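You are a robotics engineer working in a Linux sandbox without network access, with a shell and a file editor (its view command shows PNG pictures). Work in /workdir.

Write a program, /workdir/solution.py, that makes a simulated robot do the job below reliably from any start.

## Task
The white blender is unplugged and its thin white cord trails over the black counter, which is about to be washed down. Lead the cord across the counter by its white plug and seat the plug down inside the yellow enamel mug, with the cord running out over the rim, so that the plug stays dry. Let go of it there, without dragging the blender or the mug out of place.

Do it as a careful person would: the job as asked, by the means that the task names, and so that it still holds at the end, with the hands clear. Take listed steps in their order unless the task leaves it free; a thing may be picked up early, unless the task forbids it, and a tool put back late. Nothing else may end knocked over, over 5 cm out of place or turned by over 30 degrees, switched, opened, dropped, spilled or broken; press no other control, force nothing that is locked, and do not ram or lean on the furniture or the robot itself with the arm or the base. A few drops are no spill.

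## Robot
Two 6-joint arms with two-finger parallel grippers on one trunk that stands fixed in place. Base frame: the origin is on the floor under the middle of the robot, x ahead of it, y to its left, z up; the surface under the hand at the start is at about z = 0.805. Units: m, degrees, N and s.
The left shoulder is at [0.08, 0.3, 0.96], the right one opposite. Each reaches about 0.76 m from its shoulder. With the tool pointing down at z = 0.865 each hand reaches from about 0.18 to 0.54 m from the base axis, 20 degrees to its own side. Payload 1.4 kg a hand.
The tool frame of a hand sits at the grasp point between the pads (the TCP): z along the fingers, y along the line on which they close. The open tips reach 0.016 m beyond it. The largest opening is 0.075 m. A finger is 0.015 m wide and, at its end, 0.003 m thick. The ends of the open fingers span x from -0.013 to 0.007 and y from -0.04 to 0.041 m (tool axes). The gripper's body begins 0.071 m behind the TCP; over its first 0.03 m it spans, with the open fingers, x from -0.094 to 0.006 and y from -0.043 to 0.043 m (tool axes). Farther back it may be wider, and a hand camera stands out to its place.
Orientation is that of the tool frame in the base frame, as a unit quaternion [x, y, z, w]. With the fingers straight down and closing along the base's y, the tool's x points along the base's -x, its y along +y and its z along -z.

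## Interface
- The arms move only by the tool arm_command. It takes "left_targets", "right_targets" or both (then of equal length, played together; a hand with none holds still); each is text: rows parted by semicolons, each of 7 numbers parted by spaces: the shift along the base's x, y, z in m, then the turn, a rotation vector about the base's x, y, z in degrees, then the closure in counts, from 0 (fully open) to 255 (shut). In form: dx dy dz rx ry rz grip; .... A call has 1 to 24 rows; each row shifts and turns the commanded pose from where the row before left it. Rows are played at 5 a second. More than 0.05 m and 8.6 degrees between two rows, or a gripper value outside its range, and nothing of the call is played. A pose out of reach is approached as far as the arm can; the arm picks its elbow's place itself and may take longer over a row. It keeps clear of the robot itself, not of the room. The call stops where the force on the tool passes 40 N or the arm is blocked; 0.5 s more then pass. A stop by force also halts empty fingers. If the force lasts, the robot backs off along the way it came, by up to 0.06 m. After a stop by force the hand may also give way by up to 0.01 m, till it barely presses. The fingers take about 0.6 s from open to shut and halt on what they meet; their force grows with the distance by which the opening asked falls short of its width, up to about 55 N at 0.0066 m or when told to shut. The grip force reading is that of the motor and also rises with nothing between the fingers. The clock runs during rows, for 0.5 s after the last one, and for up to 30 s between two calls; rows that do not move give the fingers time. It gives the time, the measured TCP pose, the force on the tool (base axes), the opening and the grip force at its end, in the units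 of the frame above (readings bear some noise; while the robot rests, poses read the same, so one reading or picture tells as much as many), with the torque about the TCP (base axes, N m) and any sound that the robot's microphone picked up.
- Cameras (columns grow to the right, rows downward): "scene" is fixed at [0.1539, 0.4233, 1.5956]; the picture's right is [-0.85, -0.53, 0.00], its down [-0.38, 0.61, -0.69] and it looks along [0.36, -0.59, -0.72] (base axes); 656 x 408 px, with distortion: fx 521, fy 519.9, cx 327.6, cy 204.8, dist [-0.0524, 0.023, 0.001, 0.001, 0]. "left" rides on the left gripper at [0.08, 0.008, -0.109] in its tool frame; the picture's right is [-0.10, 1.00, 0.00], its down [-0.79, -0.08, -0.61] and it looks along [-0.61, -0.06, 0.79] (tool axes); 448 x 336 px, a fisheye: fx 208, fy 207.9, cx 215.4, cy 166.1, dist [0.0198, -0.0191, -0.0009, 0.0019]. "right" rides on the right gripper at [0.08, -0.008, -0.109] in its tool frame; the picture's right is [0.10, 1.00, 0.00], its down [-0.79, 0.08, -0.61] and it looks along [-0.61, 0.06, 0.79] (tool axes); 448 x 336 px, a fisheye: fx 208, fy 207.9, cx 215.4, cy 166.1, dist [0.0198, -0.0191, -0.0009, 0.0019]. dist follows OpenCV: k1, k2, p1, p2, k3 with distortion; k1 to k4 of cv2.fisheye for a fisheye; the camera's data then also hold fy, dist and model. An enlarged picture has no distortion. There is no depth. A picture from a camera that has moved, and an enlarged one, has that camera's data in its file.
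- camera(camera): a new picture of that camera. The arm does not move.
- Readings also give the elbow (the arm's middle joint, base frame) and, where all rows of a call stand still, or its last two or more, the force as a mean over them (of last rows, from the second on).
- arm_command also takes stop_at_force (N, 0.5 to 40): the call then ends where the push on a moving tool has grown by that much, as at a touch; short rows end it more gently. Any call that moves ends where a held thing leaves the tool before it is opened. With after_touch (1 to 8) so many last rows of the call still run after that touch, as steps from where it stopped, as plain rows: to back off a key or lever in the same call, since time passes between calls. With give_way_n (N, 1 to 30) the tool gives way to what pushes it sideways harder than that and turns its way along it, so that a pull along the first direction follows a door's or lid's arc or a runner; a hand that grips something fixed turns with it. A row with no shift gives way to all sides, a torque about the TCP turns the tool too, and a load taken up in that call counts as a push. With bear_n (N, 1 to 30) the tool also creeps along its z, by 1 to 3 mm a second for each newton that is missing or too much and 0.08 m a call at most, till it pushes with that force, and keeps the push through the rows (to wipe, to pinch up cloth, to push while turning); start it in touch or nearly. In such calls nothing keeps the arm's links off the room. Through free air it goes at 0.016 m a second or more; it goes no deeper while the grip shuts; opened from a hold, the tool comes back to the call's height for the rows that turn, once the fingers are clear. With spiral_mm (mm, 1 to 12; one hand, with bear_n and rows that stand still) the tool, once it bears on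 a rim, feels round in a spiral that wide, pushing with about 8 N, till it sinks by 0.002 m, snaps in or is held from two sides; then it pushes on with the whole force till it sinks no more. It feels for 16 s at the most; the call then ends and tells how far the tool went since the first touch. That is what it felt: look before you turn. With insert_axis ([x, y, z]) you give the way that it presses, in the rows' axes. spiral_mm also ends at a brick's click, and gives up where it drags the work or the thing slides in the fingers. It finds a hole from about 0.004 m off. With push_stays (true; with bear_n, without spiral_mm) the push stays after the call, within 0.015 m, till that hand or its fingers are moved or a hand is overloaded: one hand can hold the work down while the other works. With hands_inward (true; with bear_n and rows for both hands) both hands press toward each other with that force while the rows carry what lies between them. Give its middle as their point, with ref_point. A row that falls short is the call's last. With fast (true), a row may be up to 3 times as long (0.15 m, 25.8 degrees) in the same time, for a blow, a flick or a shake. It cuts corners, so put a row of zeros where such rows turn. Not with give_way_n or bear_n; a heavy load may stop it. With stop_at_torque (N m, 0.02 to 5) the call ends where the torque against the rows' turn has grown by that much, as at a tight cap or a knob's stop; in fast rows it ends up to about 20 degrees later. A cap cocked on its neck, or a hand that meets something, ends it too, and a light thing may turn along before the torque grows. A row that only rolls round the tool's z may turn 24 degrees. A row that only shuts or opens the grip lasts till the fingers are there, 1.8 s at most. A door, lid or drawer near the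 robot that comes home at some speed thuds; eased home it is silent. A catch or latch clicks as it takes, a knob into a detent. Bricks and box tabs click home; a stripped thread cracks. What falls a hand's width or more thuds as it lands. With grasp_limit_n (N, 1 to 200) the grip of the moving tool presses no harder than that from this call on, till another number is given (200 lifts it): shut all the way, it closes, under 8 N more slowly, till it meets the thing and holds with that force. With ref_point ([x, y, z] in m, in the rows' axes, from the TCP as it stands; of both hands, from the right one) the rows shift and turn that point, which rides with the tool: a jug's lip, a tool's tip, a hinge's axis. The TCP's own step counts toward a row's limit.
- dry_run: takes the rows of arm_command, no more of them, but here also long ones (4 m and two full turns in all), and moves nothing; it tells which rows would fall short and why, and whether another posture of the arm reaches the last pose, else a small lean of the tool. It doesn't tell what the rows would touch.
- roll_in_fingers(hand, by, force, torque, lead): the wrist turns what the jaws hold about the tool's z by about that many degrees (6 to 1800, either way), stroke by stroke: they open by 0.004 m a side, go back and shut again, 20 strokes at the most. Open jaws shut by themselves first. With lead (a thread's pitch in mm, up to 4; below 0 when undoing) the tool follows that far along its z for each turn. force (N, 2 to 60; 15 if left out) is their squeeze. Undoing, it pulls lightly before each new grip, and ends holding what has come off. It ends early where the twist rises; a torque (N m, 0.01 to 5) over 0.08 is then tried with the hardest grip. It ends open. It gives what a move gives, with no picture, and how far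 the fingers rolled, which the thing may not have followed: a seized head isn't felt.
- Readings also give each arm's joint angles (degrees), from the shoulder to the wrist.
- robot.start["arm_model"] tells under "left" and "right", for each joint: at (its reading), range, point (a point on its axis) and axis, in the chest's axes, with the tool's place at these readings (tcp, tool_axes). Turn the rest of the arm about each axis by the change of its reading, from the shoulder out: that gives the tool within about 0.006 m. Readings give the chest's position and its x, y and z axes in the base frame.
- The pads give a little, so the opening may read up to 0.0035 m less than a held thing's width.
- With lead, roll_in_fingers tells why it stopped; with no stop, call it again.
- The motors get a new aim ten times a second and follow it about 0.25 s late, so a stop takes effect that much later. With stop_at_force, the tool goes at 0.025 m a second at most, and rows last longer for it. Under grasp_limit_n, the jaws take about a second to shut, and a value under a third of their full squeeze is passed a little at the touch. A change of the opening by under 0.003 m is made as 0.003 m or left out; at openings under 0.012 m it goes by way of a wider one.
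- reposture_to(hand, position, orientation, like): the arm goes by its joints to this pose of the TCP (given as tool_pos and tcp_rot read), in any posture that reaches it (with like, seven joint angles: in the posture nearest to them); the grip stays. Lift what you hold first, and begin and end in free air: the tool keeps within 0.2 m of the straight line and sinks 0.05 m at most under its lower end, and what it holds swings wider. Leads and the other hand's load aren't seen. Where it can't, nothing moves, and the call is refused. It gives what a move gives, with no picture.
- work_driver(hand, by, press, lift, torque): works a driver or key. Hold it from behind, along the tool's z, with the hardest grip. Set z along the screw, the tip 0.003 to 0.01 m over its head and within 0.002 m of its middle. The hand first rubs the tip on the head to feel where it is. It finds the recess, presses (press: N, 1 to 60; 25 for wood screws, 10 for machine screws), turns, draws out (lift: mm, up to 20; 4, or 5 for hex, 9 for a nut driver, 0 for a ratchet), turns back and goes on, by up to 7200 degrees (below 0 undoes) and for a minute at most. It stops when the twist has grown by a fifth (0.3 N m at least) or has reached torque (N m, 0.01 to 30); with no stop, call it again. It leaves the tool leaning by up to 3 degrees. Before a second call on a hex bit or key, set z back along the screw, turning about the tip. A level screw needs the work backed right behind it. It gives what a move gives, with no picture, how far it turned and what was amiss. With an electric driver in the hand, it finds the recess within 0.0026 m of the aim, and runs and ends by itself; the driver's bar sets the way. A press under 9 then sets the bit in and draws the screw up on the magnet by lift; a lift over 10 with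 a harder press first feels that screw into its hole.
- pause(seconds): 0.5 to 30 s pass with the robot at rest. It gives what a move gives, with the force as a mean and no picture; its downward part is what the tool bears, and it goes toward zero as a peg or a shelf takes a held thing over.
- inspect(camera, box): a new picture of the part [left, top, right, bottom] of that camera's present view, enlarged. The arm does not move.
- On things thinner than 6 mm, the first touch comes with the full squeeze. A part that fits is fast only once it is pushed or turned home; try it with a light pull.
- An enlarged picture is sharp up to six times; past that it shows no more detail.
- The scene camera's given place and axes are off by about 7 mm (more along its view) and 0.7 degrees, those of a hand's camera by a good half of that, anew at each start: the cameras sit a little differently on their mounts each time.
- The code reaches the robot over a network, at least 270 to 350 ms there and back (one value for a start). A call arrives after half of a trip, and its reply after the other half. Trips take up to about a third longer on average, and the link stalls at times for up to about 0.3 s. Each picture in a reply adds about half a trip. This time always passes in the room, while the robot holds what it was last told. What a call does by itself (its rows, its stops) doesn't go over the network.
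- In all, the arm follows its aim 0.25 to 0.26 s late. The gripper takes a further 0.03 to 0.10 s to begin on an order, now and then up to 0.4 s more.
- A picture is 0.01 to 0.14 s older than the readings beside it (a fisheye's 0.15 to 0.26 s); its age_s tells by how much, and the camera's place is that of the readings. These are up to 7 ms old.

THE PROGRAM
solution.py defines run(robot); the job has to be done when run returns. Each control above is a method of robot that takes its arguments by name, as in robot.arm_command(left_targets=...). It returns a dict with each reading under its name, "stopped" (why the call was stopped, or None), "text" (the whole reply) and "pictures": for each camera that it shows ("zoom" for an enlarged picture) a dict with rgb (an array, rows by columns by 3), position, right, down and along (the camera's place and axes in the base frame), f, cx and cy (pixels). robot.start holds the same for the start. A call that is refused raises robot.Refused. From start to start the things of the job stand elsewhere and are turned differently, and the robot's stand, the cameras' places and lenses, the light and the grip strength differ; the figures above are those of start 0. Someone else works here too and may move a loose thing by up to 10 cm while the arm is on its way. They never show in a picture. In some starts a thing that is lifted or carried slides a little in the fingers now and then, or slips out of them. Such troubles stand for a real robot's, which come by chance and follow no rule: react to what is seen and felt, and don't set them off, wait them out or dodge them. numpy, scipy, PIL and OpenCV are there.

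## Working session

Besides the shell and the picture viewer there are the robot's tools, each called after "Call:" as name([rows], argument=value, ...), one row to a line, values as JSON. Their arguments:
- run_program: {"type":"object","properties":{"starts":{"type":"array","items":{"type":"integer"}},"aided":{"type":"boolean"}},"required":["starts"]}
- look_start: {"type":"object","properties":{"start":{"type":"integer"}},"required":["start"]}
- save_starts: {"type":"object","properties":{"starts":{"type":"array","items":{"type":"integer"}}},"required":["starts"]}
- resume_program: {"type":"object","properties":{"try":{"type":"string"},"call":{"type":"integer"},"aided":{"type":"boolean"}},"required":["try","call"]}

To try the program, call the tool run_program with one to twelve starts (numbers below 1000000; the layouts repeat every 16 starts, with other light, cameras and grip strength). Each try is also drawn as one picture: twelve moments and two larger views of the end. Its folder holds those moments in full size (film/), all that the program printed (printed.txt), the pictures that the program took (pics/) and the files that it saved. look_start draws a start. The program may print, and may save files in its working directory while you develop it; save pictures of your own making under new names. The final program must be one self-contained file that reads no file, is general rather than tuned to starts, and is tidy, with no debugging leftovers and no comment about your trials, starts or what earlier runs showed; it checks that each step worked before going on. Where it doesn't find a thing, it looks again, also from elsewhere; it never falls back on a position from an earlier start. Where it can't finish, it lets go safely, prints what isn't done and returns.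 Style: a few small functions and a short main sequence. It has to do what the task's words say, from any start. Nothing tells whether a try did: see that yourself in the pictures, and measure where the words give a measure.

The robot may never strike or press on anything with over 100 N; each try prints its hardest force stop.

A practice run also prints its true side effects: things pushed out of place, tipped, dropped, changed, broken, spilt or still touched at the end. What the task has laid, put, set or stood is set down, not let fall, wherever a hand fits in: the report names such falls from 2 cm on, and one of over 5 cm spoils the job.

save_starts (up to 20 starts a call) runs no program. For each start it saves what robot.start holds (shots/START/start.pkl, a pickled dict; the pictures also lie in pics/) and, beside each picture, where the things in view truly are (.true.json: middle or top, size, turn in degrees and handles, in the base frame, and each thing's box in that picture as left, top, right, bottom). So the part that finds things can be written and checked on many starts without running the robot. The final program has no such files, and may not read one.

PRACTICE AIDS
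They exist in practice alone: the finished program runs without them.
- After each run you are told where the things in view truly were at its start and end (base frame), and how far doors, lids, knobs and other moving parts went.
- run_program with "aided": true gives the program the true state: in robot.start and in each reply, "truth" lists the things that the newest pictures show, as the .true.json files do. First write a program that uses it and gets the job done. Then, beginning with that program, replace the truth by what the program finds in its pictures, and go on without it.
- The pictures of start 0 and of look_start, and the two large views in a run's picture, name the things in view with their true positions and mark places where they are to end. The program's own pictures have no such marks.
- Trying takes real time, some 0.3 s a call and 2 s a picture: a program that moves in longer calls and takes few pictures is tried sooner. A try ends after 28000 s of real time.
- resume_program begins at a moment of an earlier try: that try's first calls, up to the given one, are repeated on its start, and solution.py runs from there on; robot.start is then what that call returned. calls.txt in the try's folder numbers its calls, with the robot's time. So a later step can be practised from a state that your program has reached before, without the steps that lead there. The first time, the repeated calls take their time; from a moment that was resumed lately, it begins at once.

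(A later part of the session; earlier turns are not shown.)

View /workdir/viz/plugs.png

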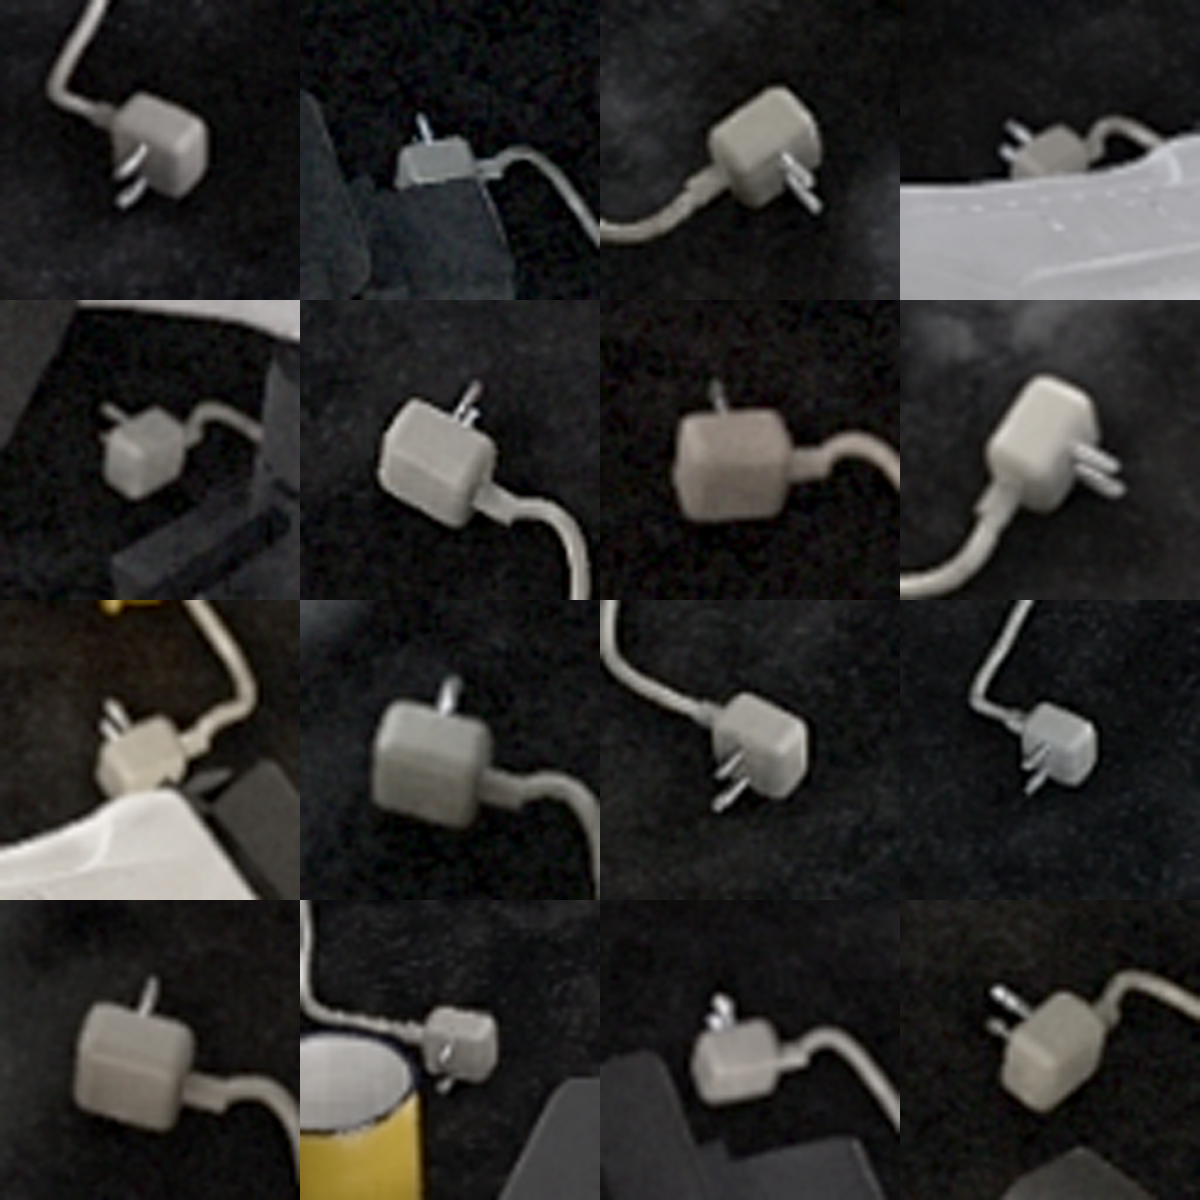

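View /workdir/viz/mugs.png

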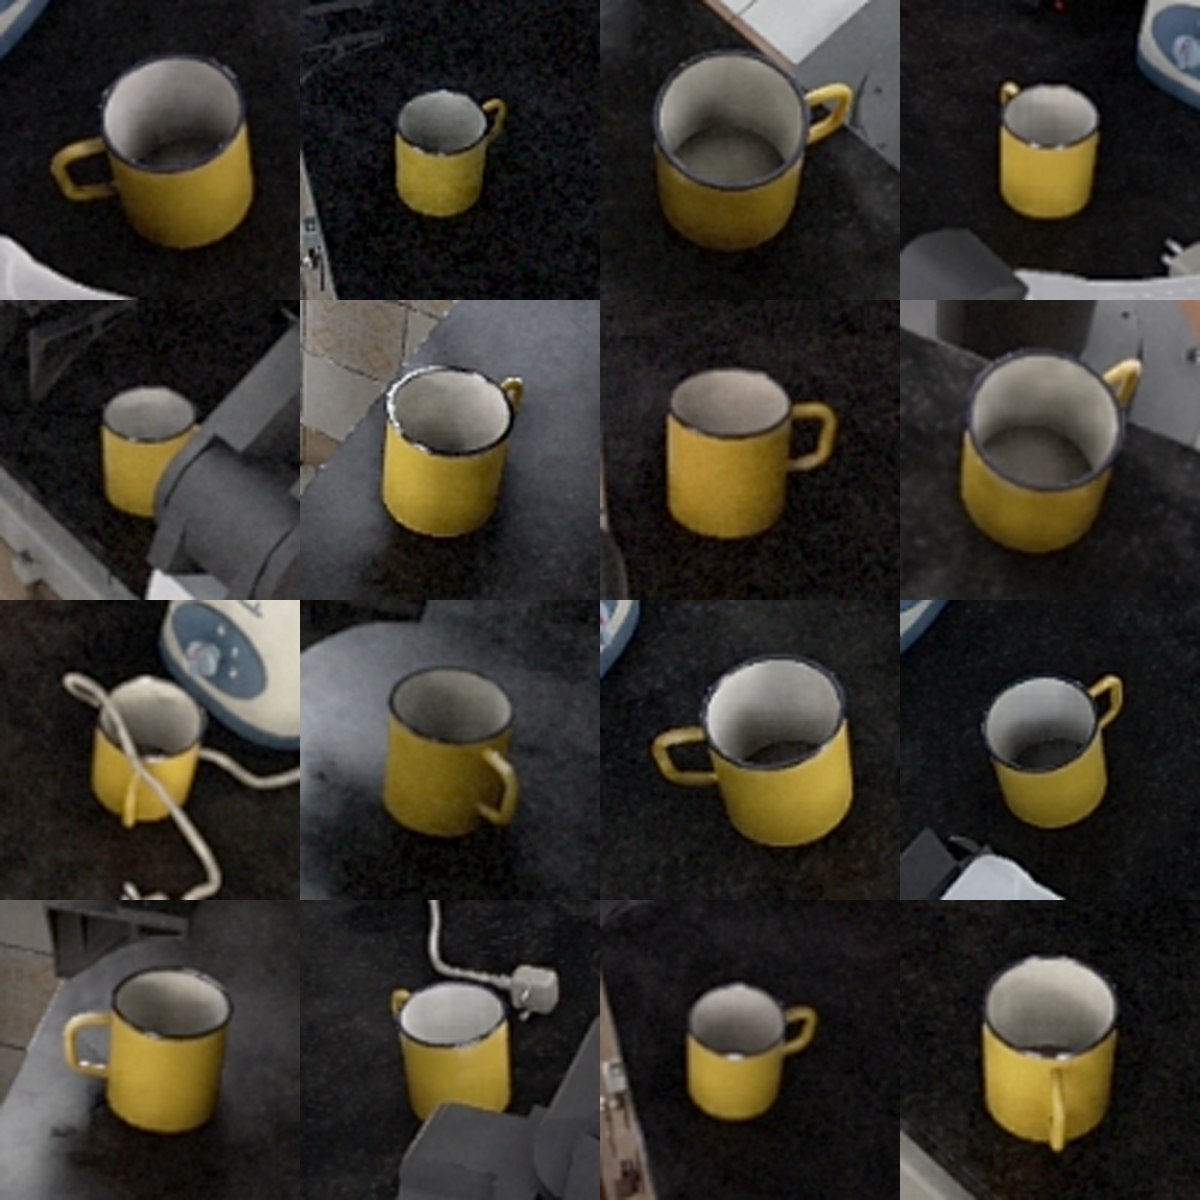

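Call:
look_start(start=8)

```text
time: 0.0
left_tool_pos: [0.3974, 0.3031, 0.885]
left_tcp_rot: [0.0, 1.0, 0.004, 0.002]
left_force: [-0.3, -0.1, 0.3]
left_ft_torque: [-0.01, 0.01, -0.03]
left_grip_width: 0.0749
left_grasp_force: 0.0
left_joint angles: [-0.3, 26.7, 0.0, 93.3, 59.8, 90.4, -0.3]
left_elbow: [0.1992, 0.301, 1.1961]
right_tool_pos: [0.3958, -0.3029, 0.8842]
right_tcp_rot: [0.0, 1.0, -0.004, -0.002]
right_force: [-0.3, -0.1, -1.4]
right_ft_torque: [-0.05, 0.0, -0.01]
right_grip_width: 0.0749
right_grasp_force: 0.0
right_joint angles: [-0.2, 26.7, 0.0, 93.5, 60.0, 90.5, -0.2]
right_elbow: [0.1991, -0.3011, 1.1959]
chest position: [0.0001, 0.0, 0.9601]
chest axes: [[1.0, 0.0, 0.0], [0.0, 1.0, 0.0], [0.0, 0.0, 1.0]]
pictures: runs/002_start8/pics/000_scene.png, runs/002_start8/pics/000_right.png, runs/002_start8/pics/000_left.png
```

```bash
cd /workdir; mkdir -p dev; cat > dev/lib.py <<'EOF'
import numpy as np, cv2
from scipy.spatial.transform import Rotation as Rot
from scipy.optimize import least_squares
def unit(v):
    v=np.asarray(v,float); return v/np.linalg.norm(v)
def rv(v): return Rot.from_rotvec(np.radians(v)).as_matrix()
def tool_rot(heading,tilt,roll=0):
    """fingers down, leaned by tilt toward heading, then rolled about own z"""
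    return rv([0,0,heading])@rv([0,-tilt,0])@np.diag([-1.,1,-1])@rv([0,0,roll])
class Kin:
    def __init__(s,start,hand):
        m=start['arm_model'][hand]; idx=[0,1,3,4,5,6]
        c=np.array(start['chest position'])
        s.at=np.array(m['at'])[idx]; s.rng=np.array(m['range'])[idx]
        s.pt=np.array(m['point'])[idx]+c; s.ax=np.array([unit(a) for a in np.array(m['axis'])[idx]])
        s.p0=np.array(m['tcp'])+c; s.R0=np.array(m['tool_axes']).T
    def fk(s,q,pts=False):
        R=np.eye(3);t=np.zeros(3);P=[]
        for a,p,d in zip(s.ax,s.pt,q-s.at):
            P.append(R@p+t)
            r=rv(a*d); t=R@(p-r@p)+t; R=R@r
        if pts: return R@s.p0+t,R@s.R0,np.array(P)
        return R@s.p0+t,R@s.R0
    def ik(s,p,R,q0=None,margin=3):
        def f(q):
            a,B=s.fk(q); return np.r_[(a-p)*1000,Rot.from_matrix(B@R.T).as_rotvec()*300]
        lo,hi=s.rng[:,0]+margin,s.rng[:,1]-margin
        r=least_squares(f,np.clip(s.at if q0 is None else q0,lo+.1,hi-.1),bounds=(lo,hi))
        return r.x,np.linalg.norm(r.fun)
class Arm:
    def __init__(s,robot,hand):
        s.robot,s.hand=robot,hand; s.take(robot.start); s.cp,s.cR=s.p.copy(),s.R.copy(); s.grip=0
    def take(s,r):
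        s.r=r; s.p=np.array(r[s.hand+'_tool_pos']); s.R=Rot.from_quat(r[s.hand+'_tcp_rot']).as_matrix()
        s.w=r[s.hand+'_grip_width']; s.f=np.array(r[s.hand+'_force']); s.q=np.array(r[s.hand+'_joint angles'])[[0,1,3,4,5,6]]
    def go(s,p=None,R=None,grip=None,step=0.03,hold=0,**kw):
        p=s.cp if p is None else np.asarray(p,float); R=s.cR if R is None else R
        if grip is not None: s.grip=grip
        d=p-s.cp; w=np.degrees(Rot.from_matrix(R@s.cR.T).as_rotvec())
        n=int(max(1,np.ceil(np.linalg.norm(d)/step),np.ceil(np.linalg.norm(w)/7)))
        rows=[np.r_[d/n,w/n]]*n+[np.zeros(6)]*hold
        for k in range(0,len(rows),24):
            txt='; '.join(' '.join(f'{x:.5f}' for x in r)+f' {s.grip}' for r in rows[k:k+24])
            r=s.robot.arm_command(**{s.hand+'_targets':txt},**kw); s.take(r)
            if r['stopped']: print('STOP',r['stopped']); s.cp,s.cR=s.p.copy(),s.R.copy(); return r
        s.cp,s.cR=p.copy(),R.copy(); return r
    def show(s,tag=''):
        print(tag,'p',s.p,'err',np.round((s.p-s.cp)*1000,1),'rot',np.round(np.degrees(Rot.from_matrix(s.R@s.cR.T).as_rotvec()),1),'w',s.w,'f',s.f,'q',s.q,'t',s.r['time'])
def project(cam,P):
    P=np.asarray(P,float); d=P-cam['position']
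    x,y,z=d@cam['right'],d@cam['down'],d@cam['along']
    k=cam.get('dist'); model=cam.get('model')
    if model=='fisheye':
        r=np.hypot(x,y)+1e-12; th=np.arctan2(r,z); g=th*(1+k[0]*th**2+k[1]*th**4+k[2]*th**6+k[3]*th**8)/r
        a,b=x*g,y*g
    else:
        a,b=x/z,y/z
        if k is not None:
            r2=a*a+b*b; g=1+k[0]*r2+k[1]*r2**2+k[4]*r2**3
            a,b=a*g+2*k[2]*a*b+k[3]*(r2+2*a*a), b*g+k[2]*(r2+2*b*b)+2*k[3]*a*b
    return np.stack([cam['cx']+cam['f']*a,cam['cy']+cam.get('fy',cam['f'])*b],-1)
def zoom_at(robot,name,cam,P,half):
    u,v=project(cam,P); H,W=cam['rgb'].shape[:2]
    hx=half;hy=half*H/W
    u=np.clip(u,hx,W-hx);v=np.clip(v,hy,H-hy)
    return robot.inspect(camera=name,box=[int(u-hx),int(v-hy),int(u+hx),int(v+hy)])
EOF
cat > dev/reach.py <<'EOF'
import pickle,sys; sys.path.insert(0,'dev')
from lib import *
d=pickle.load(open('shots/0/start.pkl','rb'))
K=Kin(d,'right')
for z in (0.83,0.86,0.95):
  for roll in (0,45,90):
    out=[]
    for tilt in (0,10,20,30,40,50,60,70):
        lo,hi=0.4,0.85
        for _ in range(9):
            m=(lo+hi)/2
            q,e=K.ik(np.array([0.06+m,-0.3,z]),tool_rot(0,tilt,roll))
            if e<0.5: lo=m;qq=q
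            else: hi=m
        out.append(round(lo,3))
    print(z,roll,out,qq.round())
EOF
python3 dev/reach.py
```

```text
0.83 0 [0.48, 0.522, 0.565, 0.609, 0.65, 0.689, 0.722, 0.747] [-0. 90. 15.  5. 90.  0.]
0.83 45 [0.491, 0.534, 0.578, 0.621, 0.661, 0.698, 0.728, 0.751] [-3. 92. 14.  4. 87. 44.]
0.83 90 [0.522, 0.565, 0.608, 0.649, 0.687, 0.718, 0.743, 0.759] [-4. 95. 14.  1. 86. 89.]
0.86 0 [0.469, 0.514, 0.558, 0.602, 0.645, 0.685, 0.719, 0.747] [-0. 87. 14.  9. 90.  0.]
0.86 45 [0.482, 0.527, 0.571, 0.614, 0.656, 0.694, 0.726, 0.751] [-3. 89. 14.  7. 87. 44.]
0.86 90 [0.512, 0.558, 0.601, 0.643, 0.682, 0.716, 0.743, 0.76] [-4. 92. 14.  4. 86. 89.]
0.95 0 [0.407, 0.473, 0.523, 0.57, 0.616, 0.661, 0.701, 0.735] [-0. 77. 14. 19. 90.  0.]
0.95 45 [0.419, 0.486, 0.536, 0.583, 0.629, 0.672, 0.709, 0.741] [-3. 79. 14. 18. 87. 44.]
0.95 90 [0.449, 0.52, 0.57, 0.615, 0.659, 0.698, 0.731, 0.756] [-4. 82. 14. 14. 86. 89.]
```

```bash
cd /workdir; cat > dev/e1.py <<'EOF'
def run(robot):
    np.set_printoptions(precision=4,suppress=True)
    T={t['name']:t for t in robot.start['truth']} if isinstance(robot.start['truth'],list) else robot.start['truth']
    print(type(robot.start['truth']), list(T)[:30])
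    S=robot.start['pictures']['scene']
    plug=np.array([0.6,-0.153,0.822])
    r=zoom_at(robot,'scene',S,plug,40)
    print({k:(v if k!='rgb' else v.shape) for k,v in r['pictures']['zoom'].items()}); print(r['text'])
    zoom_at(robot,'scene',S,[0.5,0.068,0.85],60)
    A=Arm(robot,'right')
    r=A.go([0.33,-0.15,0.95],tool_rot(0,0,0)); A.show(); print(r['text']); print(list(r['pictures']))
    zoom_at(robot,'scene',S,A.p+[0.03,0,0.05],90)
    r=A.go([0.33,-0.15,0.95],tool_rot(0,0,-60)); A.show()
    zoom_at(robot,'scene',S,A.p+[0.0,0,0.05],90)
    r=A.go([0.33,-0.15,0.95],tool_rot(0,0,50),grip=150); A.show()
    zoom_at(robot,'scene',S,A.p+[0.0,0,0.05],90)
    r=A.go([0.45,-0.15,0.95],tool_rot(15,30,0),grip=0); A.show()
    robot.camera(camera='right')
    r=A.go([0.58,-0.16,0.88],tool_rot(15,30,0),grip=0); A.show()
    c=robot.camera(camera='right')['pictures']['right']
    zoom_at(robot,'right',c,plug,60)
    print(robot.dry_run(right_targets='0.3 0 0 0 0 0 0')['text'])
EOF
cat dev/lib.py dev/e1.py > solution.py
```

```text
(no output)
```

Call:
run_program(starts=[2], aided=true)

```text
start 2: the program ran to its end; ended at 18 s after 14 calls; force stops 0; side effects: none; picture: runs/003_start2/film.png
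truly, at the start (base frame, m): blender plug middle [0.6, -0.153, 0.822], turned 95.0 degrees; enamel mug middle [0.484, 0.075, 0.845], turned 158.0 degrees; corner cupboard door bolt middle [0.422, 0.21, 0.657], slid to 0.0 (shut 0.0, open 0.03); slice of bread middle [0.499, -0.57, 0.825]; slice of bread middle [0.499, -0.57, 0.812]; corner cupboard latch middle [0.42, 0.133, 0.604], turned to -0.0 degrees (shut 0.0, open 90.0); coffee maker switch middle [0.75, 0.214, 0.821], turned to -12.0 degrees (shut -12.0, open 12.0); aluminium beaker middle [0.57, -0.685, 0.86], turned -90.0 degrees; coffee carafe middle [0.812, 0.211, 0.904], turned -144.0 degrees; sandwich press switch middle [0.679, -0.63, 0.833], turned to -7.0 degrees (shut -7.0, open 7.0)
truly, at the end (base frame, m): blender plug middle [0.6, -0.153, 0.822], turned 95.0 degrees; enamel mug middle [0.484, 0.075, 0.845], turned 158.0 degrees; blender dial middle [0.753, 0.001, 0.872], turned to 0.0 degrees (shut 0.0, open 100.0); corner cupboard door bolt middle [0.422, 0.21, 0.657], slid to 0.0 (shut 0.0, open 0.03); blender cord middle [0.84, -0.208, 0.815]; blender middle [0.85, 0.015, 0.893], turned -82.0 degrees; corner cupboard latch middle [0.42, 0.133, 0.604], turned to -0.0 degrees (shut 0.0, open 90.0); blender rotor middle [0.85, 0.015, 0.987], turned to 0.0 degrees (shut 0.0, open 360.0); coffee maker switch middle [0.75, 0.214, 0.821], turned to -12.0 degrees (shut -12.0, open 12.0); blender jug middle [0.847, 0.045, 1.079], turned 96.0 degrees; sandwich press cord middle [0.945, -0.312, 0.884]; sandwich press plate middle [0.793, -0.52, 0.898], turned to -0.0 degrees (shut 0.0, open 100.0); slice of bread middle [0.499, -0.57, 0.825]; slice of bread middle [0.499, -0.57, 0.812]; coffee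 carafe middle [0.812, 0.211, 0.904], turned -144.0 degrees; sandwich press middle [0.816, -0.52, 0.839], turned -90.0 degrees
truly, parts that move: corner cupboard door bolt slides from 0 (shut) to 30 (open) mm: 0 at the start, 0 to 0 on the way, 0 at the end; corner cupboard latch turns from 0 (shut) to 90 (open) degrees: -0 at the start, -0 to -0 on the way, -0 at the end; coffee maker switch turns from -12 (shut) to 12 (open) degrees: -12 at the start, -12 to -12 on the way, -12 at the end; sandwich press switch turns from -7 (shut) to 7 (open) degrees: -7 at the start, -7 to -7 on the way, -7 at the end; blender dial turns from 0 (shut) to 100 (open) degrees: 0 at the start, 0 to 0 on the way, 0 at the end; blender rotor turns from 0 (shut) to 360 (open) degrees: 0 at the start, 0 to 0 on the way, 0 at the end; sandwich press plate turns from 0 (shut) to 100 (open) degrees: -0 at the start, -0 to -0 on the way, -0 at the end
<class 'list'> ['blender plug', 'enamel mug', 'corner cupboard door bolt', 'slice of bread', 'corner cupboard latch', 'coffee maker switch', 'aluminium beaker', 'coffee carafe', 'sandwich press switch']
{'position': array([0.7909, 0.3288, 1.617 ]), 'right': array([-0.7105,  0.7036,  0.    ]), 'down': array([ 0.5437,  0.549 , -0.6348]), 'along': array([-0.4466, -0.451 , -0.7727]), 'f': 4220.9, 'cx': 1269.5, 'cy': -415.6, 'age_s': 0.112, 'rgb': (412, 656, 3)}
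8.10 times; it has an f, cx and cy of its own
 p [ 0.3284 -0.1516  0.9445] err [-1.6 -1.6 -5.5] rot [-0.3  0.7  0. ] w 0.0749 f [ 3.1  0.7 -1.2] q [25.4 17.3 92.8 70.7 90.  25.4] t 2.9
time: 2.9
left_tool_pos: [0.398, 0.2978, 0.885]
left_tcp_rot: [0.005, 1.0, -0.003, 0.004]
left_force: [0.8, -0.9, 0.5]
left_ft_torque: [-0.01, 0.01, 0.01]
left_grip_width: 0.0749
left_grasp_force: 0.0
left_joint angles: [0.3, 26.6, 0.0, 93.3, 59.7, 89.6, -0.3]
left_elbow: [0.198, 0.2989, 1.1962]
right_tool_pos: [0.3284, -0.1516, 0.9445]
right_tcp_rot: [0.0, 1.0, -0.003, -0.006]
right_force: [3.1, 0.7, -1.2]
right_ft_torque: [0.05, -0.01, 0.07]
right_grip_width: 0.0749
right_grasp_force: 0.0
right_joint angles: [25.4, 17.3, 0.0, 92.8, 70.7, 90.0, 25.4]
right_elbow: [0.149, -0.2581, 1.2121]
right joints allow a turn about the tool's z of: [90.0, -150.0]
chest position: [-0.0001, 0.0001, 0.9602]
chest axes: [[1.0, 0.0, 0.0], [0.0, 1.0, 0.0], [0.0, 0.0, 1.0]]
[]
 p [ 0.3312 -0.1504  0.948 ] err [ 1.2 -0.4 -2. ] rot [-0.1  0.5 -0.4] w 0.0749 f [7.4 3.  0.7] q [ 32.5  17.4  91.8  71.2  89.9 -27.1] t 6.0
 p [ 0.3292 -0.1498  0.9487] err [-0.8  0.2 -1.3] rot [-0.3  0.5  0.5] w 0.0304 f [1.6 2.6 1.6] q [21.4 11.3 99.3 69.9 90.  71. ] t 10.6
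 p [ 0.4477 -0.1497  0.9538] err [-2.3  0.3  3.8] rot [-0.1 -0.2 -0.3] w 0.0749 f [-2.6  0.4  0.6] q [22.1 14.  97.  39.1 93.9  6.3] t 14.3
 p [ 0.5793 -0.1586  0.8863] err [-0.7  1.4  6.3] rot [-0.  -0.6 -0.4] w 0.0749 f [-12.2  -2.5  -0.7] q [15.3 44.1 67.5 37.8 90.6  0.5] t 16.7
right hand would fall short: row 1 (row 1: the arm can't take that pose from this posture; short by 0.239 m and 0.0 degrees; no clear posture reaches the last pose from here)
```

```bash
cd /workdir; ls runs/003_start2 runs/003_start2/pics; cat runs/003_start2/calls.txt | cut -c1-200
```

```text
runs/003_start2:
calls.txt
film
film.png
pics
printed.txt
solution.py

runs/003_start2/pics:
000_left.json
000_left.png
000_right.json
000_right.png
000_scene.json
000_scene.png
001_zoom.json
001_zoom.png
002_zoom.json
002_zoom.png
004_zoom.json
004_zoom.png
007_zoom.json
007_zoom.png
009_zoom.json
009_zoom.png
012_right.json
012_right.png
014_right.json
014_right.png
015_zoom.json
015_zoom.png
1 0.2 s inspect
2 0.7 s inspect
3 2.9 s arm_command
4 3.2 s inspect
5 6.0 s arm_command
6 6.4 s inspect
7 10.6 s arm_command
8 11.0 s inspect
9 14.3 s arm_command
10 14.7 s camera
11 16.7 s arm_command
12 17.0 s camera
13 17.5 s inspect
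14 18.0 s dry_run
```

```bash
cd /workdir; cat > dev/mont.py <<'EOF'
import sys,cv2,numpy as np
# usage: mont.py out cols gamma width files...
out,cols,g,W=sys.argv[1],int(sys.argv[2]),float(sys.argv[3]),int(sys.argv[4])
ims=[]
for f in sys.argv[5:]:
    im=cv2.imread(f); im=(255*(im/255.)**g).astype(np.uint8)
    im=cv2.resize(im,(W,int(im.shape[0]*W/im.shape[1])),interpolation=cv2.INTER_CUBIC if W>im.shape[1] else cv2.INTER_AREA)
    lab='/'.join(f.split('/')[1::2])[-28:-4]
    cv2.putText(im,lab,(3,12),0,0.4,(0,255,255),1); ims.append(im)
H=max(i.shape[0] for i in ims)
ims=[cv2.copyMakeBorder(i,0,H-i.shape[0],0,0,0) for i in ims]
while len(ims)%cols: ims.append(np.zeros_like(ims[0]))
cv2.imwrite(out,np.vstack([np.hstack(ims[k:k+cols]) for k in range(0,len(ims),cols)]))
EOF
P=runs/003_start2/pics; python3 dev/mont.py viz/a.png 2 0.6 640 $P/001_zoom.png $P/002_zoom.png $P/004_zoom.png $P/007_zoom.png $P/009_zoom.png $P/015_zoom.png;  python3 dev/mont.py viz/b.png 2 0.6 672 $P/012_right.png $P/014_right.png
```

```text
(no output)
```

View /workdir/viz/a.png

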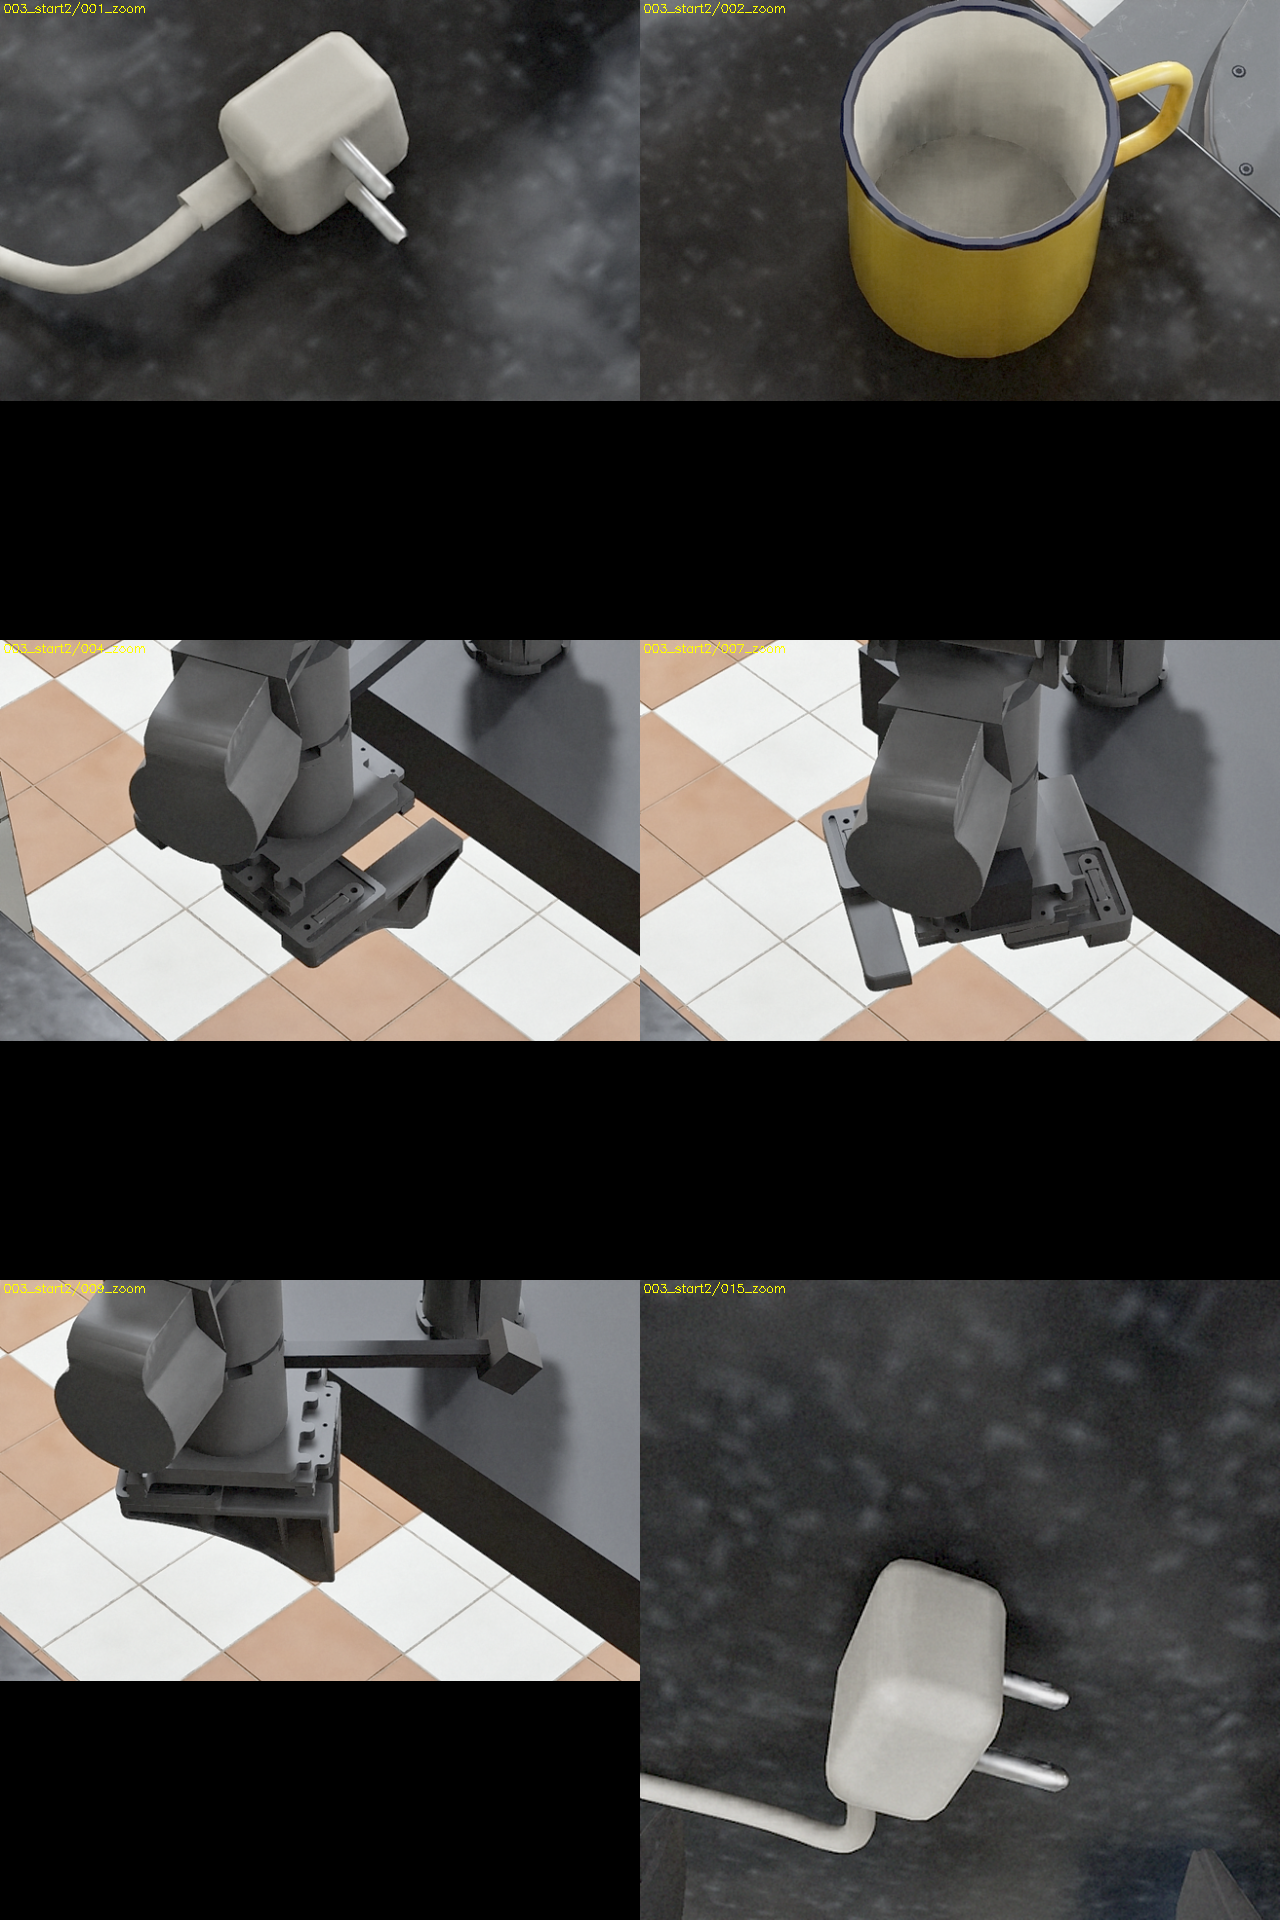

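View /workdir/viz/b.png

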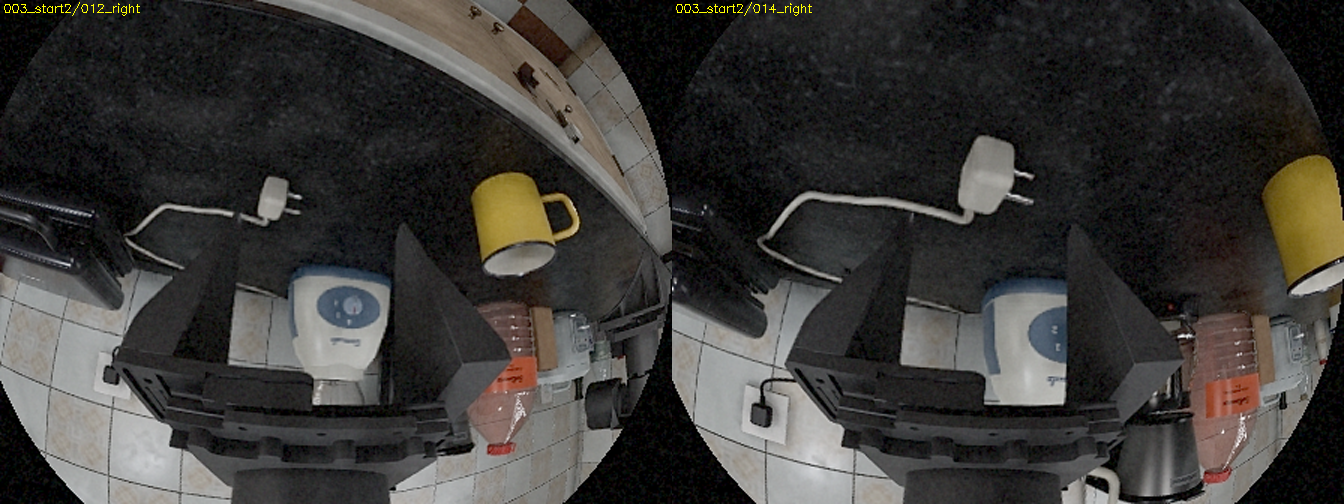

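```bash
cd /workdir; cat > dev/e2.py <<'EOF'
import pickle
def run(robot):
    np.set_printoptions(precision=4,suppress=True)
    S=robot.start['pictures']['scene']
    A=Arm(robot,'right'); K=Kin(robot.start,'right')
    P=np.array([0.45,-0.08,1.12]); out=[]
    v=unit(P-S['position'])
    z=unit(np.cross(v,[0,1,0.])); z*=np.sign(z[0])
    A.go([0.4,-0.25,0.98],tool_rot(0,20,0))
    for name,ax in (('y',0),('x',1)):
        best=None
        for sg in (1,-1):
            R=np.stack([np.cross(sg*v,z),sg*v,z],1) if name=='y' else np.stack([sg*v,np.cross(z,sg*v),z],1)
            q,e=K.ik(P,R); print(name,sg,q.round(),e)
            if e<1 and (best is None or abs(q[5])<best[0]): best=(abs(q[5]),R)
        A.go(P,best[1],grip=150); A.show()
        r=zoom_at(robot,'scene',S,A.p-0.04*z,90); out.append((A.p,A.R,A.w,r['pictures']['zoom']))
    pickle.dump(out,open('prof.pkl','wb'))
    for g in (0,50,100,128,150,180,200,230,255):
        A.go(grip=g,hold=3); print(g,A.w,A.r['right_grasp_force'])
EOF
cat dev/lib.py dev/e2.py > solution.py
```

```text
(no output)
```

Call:
run_program(starts=[2], aided=true)

```text
start 2: the program ran to its end; ended at 25 s after 14 calls; force stops 0; side effects: none; picture: runs/004_start2/film.png
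truly, at the start (base frame, m): blender plug middle [0.6, -0.153, 0.822], turned 95.0 degrees; enamel mug middle [0.484, 0.075, 0.845], turned 158.0 degrees; corner cupboard door bolt middle [0.422, 0.21, 0.657], slid to 0.0 (shut 0.0, open 0.03); slice of bread middle [0.499, -0.57, 0.825]; slice of bread middle [0.499, -0.57, 0.812]; corner cupboard latch middle [0.42, 0.133, 0.604], turned to -0.0 degrees (shut 0.0, open 90.0); coffee maker switch middle [0.75, 0.214, 0.821], turned to -12.0 degrees (shut -12.0, open 12.0); aluminium beaker middle [0.57, -0.685, 0.86], turned -90.0 degrees; coffee carafe middle [0.812, 0.211, 0.904], turned -144.0 degrees; sandwich press switch middle [0.679, -0.63, 0.833], turned to -7.0 degrees (shut -7.0, open 7.0)
truly, at the end (base frame, m): blender plug middle [0.6, -0.153, 0.822], turned 95.0 degrees; enamel mug middle [0.484, 0.075, 0.845], turned 158.0 degrees; corner cupboard door bolt middle [0.422, 0.21, 0.657], slid to 0.0 (shut 0.0, open 0.03); corner cupboard latch middle [0.42, 0.133, 0.604], turned to -0.0 degrees (shut 0.0, open 90.0); coffee maker switch middle [0.75, 0.214, 0.821], turned to -12.0 degrees (shut -12.0, open 12.0); blender dial middle [0.753, 0.001, 0.872], turned to 0.0 degrees (shut 0.0, open 100.0); blender jug middle [0.847, 0.045, 1.079], turned 96.0 degrees; blender lid middle [0.85, 0.014, 1.203], turned -81.0 degrees; blender rotor middle [0.85, 0.015, 0.987], turned to 0.0 degrees (shut 0.0, open 360.0); coffee carafe middle [0.812, 0.211, 0.904], turned -144.0 degrees
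truly, parts that move: corner cupboard door bolt slides from 0 (shut) to 30 (open) mm: 0 at the start, 0 to 0 on the way, 0 at the end; corner cupboard latch turns from 0 (shut) to 90 (open) degrees: -0 at the start, -0 to -0 on the way, -0 at the end; coffee maker switch turns from -12 (shut) to 12 (open) degrees: -12 at the start, -12 to -12 on the way, -12 at the end; sandwich press switch turns from -7 (shut) to 7 (open) degrees: -7 at the start, -7 to -7 on the way, -7 at the end; blender dial turns from 0 (shut) to 100 (open) degrees: 0 at the start, 0 to 0 on the way, 0 at the end; blender rotor turns from 0 (shut) to 360 (open) degrees: 0 at the start, 0 to 0 on the way, 0 at the end
y 1 [ 47.   6.  93.  37. 127. -93.] 1.0110372580292438e-12
y -1 [ 34.   0.  90.  39. 118.  77.] 3.240109790400251e-13
 p [ 0.4468 -0.0834  1.1191] err [-3.2 -3.4 -0.9] rot [-0.2  0.4  0.5] w 0.0304 f [ 0.5 -1.7 -1. ] q [ 34.2  -0.5  90.9  39.5 117.2  76.6] t 4.3
x 1 [ 42.  11.  75.  46. 123.  -7.] 5.494204849720334e-12
x -1 [  8. -13. 112.  25.  85. 115.] 223.19098153091795
 p [ 0.4498 -0.0809  1.1226] err [-0.2 -0.9  2.6] rot [ 0.9 -0.5 -0.1] w 0.0304 f [-1.2 -0.8 -1.2] q [ 41.6  10.7  75.5  45.7 123.1  -7.1] t 8.3
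0 0.0749 0.0
50 0.0601 0.1
100 0.046 0.1
128 0.0369 0.1
150 0.0309 0.1
180 0.0221 0.2
200 0.0161 0.0
230 0.0081 0.1
255 0.0 40.5
```

```bash
cd /workdir; ls runs/004_start2; cat > dev/prof.py <<'EOF'
import sys,pickle,glob; sys.path.insert(0,'dev')
from lib import *
out=pickle.load(open(glob.glob('runs/004_start2/**/prof.pkl',recursive=True)[0],'rb'))
tiles=[]
for (p,R,w,c),ax in zip(out,(0,1)):
    s=4.0
    a=(np.arange(680)/s-(120 if ax==0 else 85))/1000; z=(np.arange(600)/s-120)/1000
    Aa,Z=np.meshgrid(a,z)
    P=p+Aa[...,None]*R[:,ax]+Z[...,None]*R[:,2]
    uv=project(c,P).astype(np.float32)
    im=cv2.remap((255*(c['rgb']/255.)**0.5).astype(np.uint8),uv[...,0],uv[...,1],cv2.INTER_LINEAR)[...,::-1].copy()
    ov=im.copy()
    for k in range(-120,100,10):
        u=int((k+(120 if ax==0 else 85))*s); cv2.line(ov,(u,0),(u,600),(0,255,255) if k else (0,0,255),1)
        v=int((k+120)*s); cv2.line(ov,(0,v),(680,v),(0,255,255) if k else (0,0,255),1)
    tiles.append(cv2.addWeighted(im,.75,ov,.25,0))
cv2.imwrite('viz/a.png',np.hstack(tiles))
EOF
python3 dev/prof.py
```

```text
calls.txt
film
film.png
pics
printed.txt
prof.pkl
solution.py
```

View /workdir/viz/a.png

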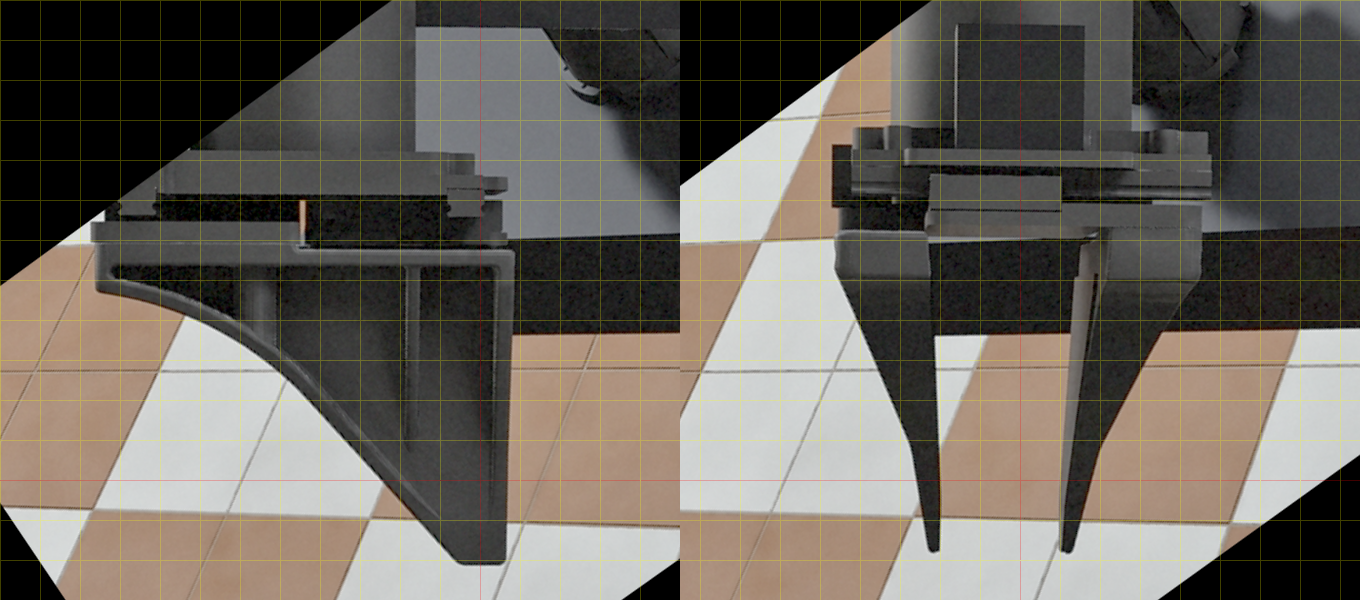

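```bash
cd /workdir; cat >> dev/lib.py <<'EOF'
def truth(r,name):
    for t in r.get('truth') or []:
        if t['name']==name: return t
def tshow(r,tag=''):
    for n in ('blender plug','enamel mug'):
        t=truth(r,n)
        if t: print('   ',tag,n,t['centre'],'yaw',t['yaw'],'tilt',t['tilt'],t['foot_top_z'])
def mug_true(r):
    t=truth(r,'enamel mug'); a=np.radians(t['yaw'])
    return np.array(t['centre'][:2])-0.0175*np.array([np.cos(a),np.sin(a)])
def settle(A,p,R,n=2,**kw):
    p=np.asarray(p,float); A.go(p+getattr(A,'off',0),R,**kw)
    for _ in range(n):
        e=p-A.p
        if np.linalg.norm(e)<0.0012: break
        A.go(A.cp+0.8*e)
    A.off=A.cp-p
EOF
cat > dev/e3.py <<'EOF'
def run(robot):
    np.set_printoptions(precision=4,suppress=True)
    S=robot.start['pictures']['scene']
    t=truth(robot.start,'blender plug'); c=np.array(t['centre']); h=t['yaw']-90
    u=np.array([np.cos(np.radians(h)),np.sin(np.radians(h)),0]); n=np.array([-u[1],u[0],0])
    mug=mug_true(robot.start)
    A=Arm(robot,'right')
    def snap(tag):
        A.show(tag); r=zoom_at(robot,'scene',S,A.p,75); tshow(r); robot.camera(camera='right')
    R=tool_rot(h,18,0)
    A.go(c+[0,0,0.07],tool_rot(h,24,0))
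    settle(A,c+[0,0,0.017],R,step=0.015); snap('at')
    A.go(grip=255,grasp_limit_n=15,hold=3); snap('shut')
    A.go(A.cp+[0,0,0.04],R,step=0.01); snap('up')
    R2=tool_rot(36,45,0)
    A.go([c[0],c[1]+0.03,0.94],tool_rot(15,35,0),step=0.015); snap('up2')
    settle(A,np.r_[mug,0.94]-[0.005,0.004,0],R2,step=0.015); snap('over')
    for z in (0.91,0.89,0.875):
        settle(A,np.r_[mug,z]-[0.005,0.004,0],R2,step=0.005,n=1); snap('z%.3f'%z)
    A.go(grip=int(255*(1-(A.w+0.007)/0.075)),hold=3); snap('open')
    A.go(A.cp+[-0.01,-0.01,0.07],step=0.01); snap('out')
    A.go(A.cp+[-0.1,-0.1,0.0],step=0.02); r=zoom_at(robot,'scene',S,np.r_[mug,0.87],75); tshow(r)
EOF
cat dev/lib.py dev/e3.py > solution.py
```

```text
(no output)
```

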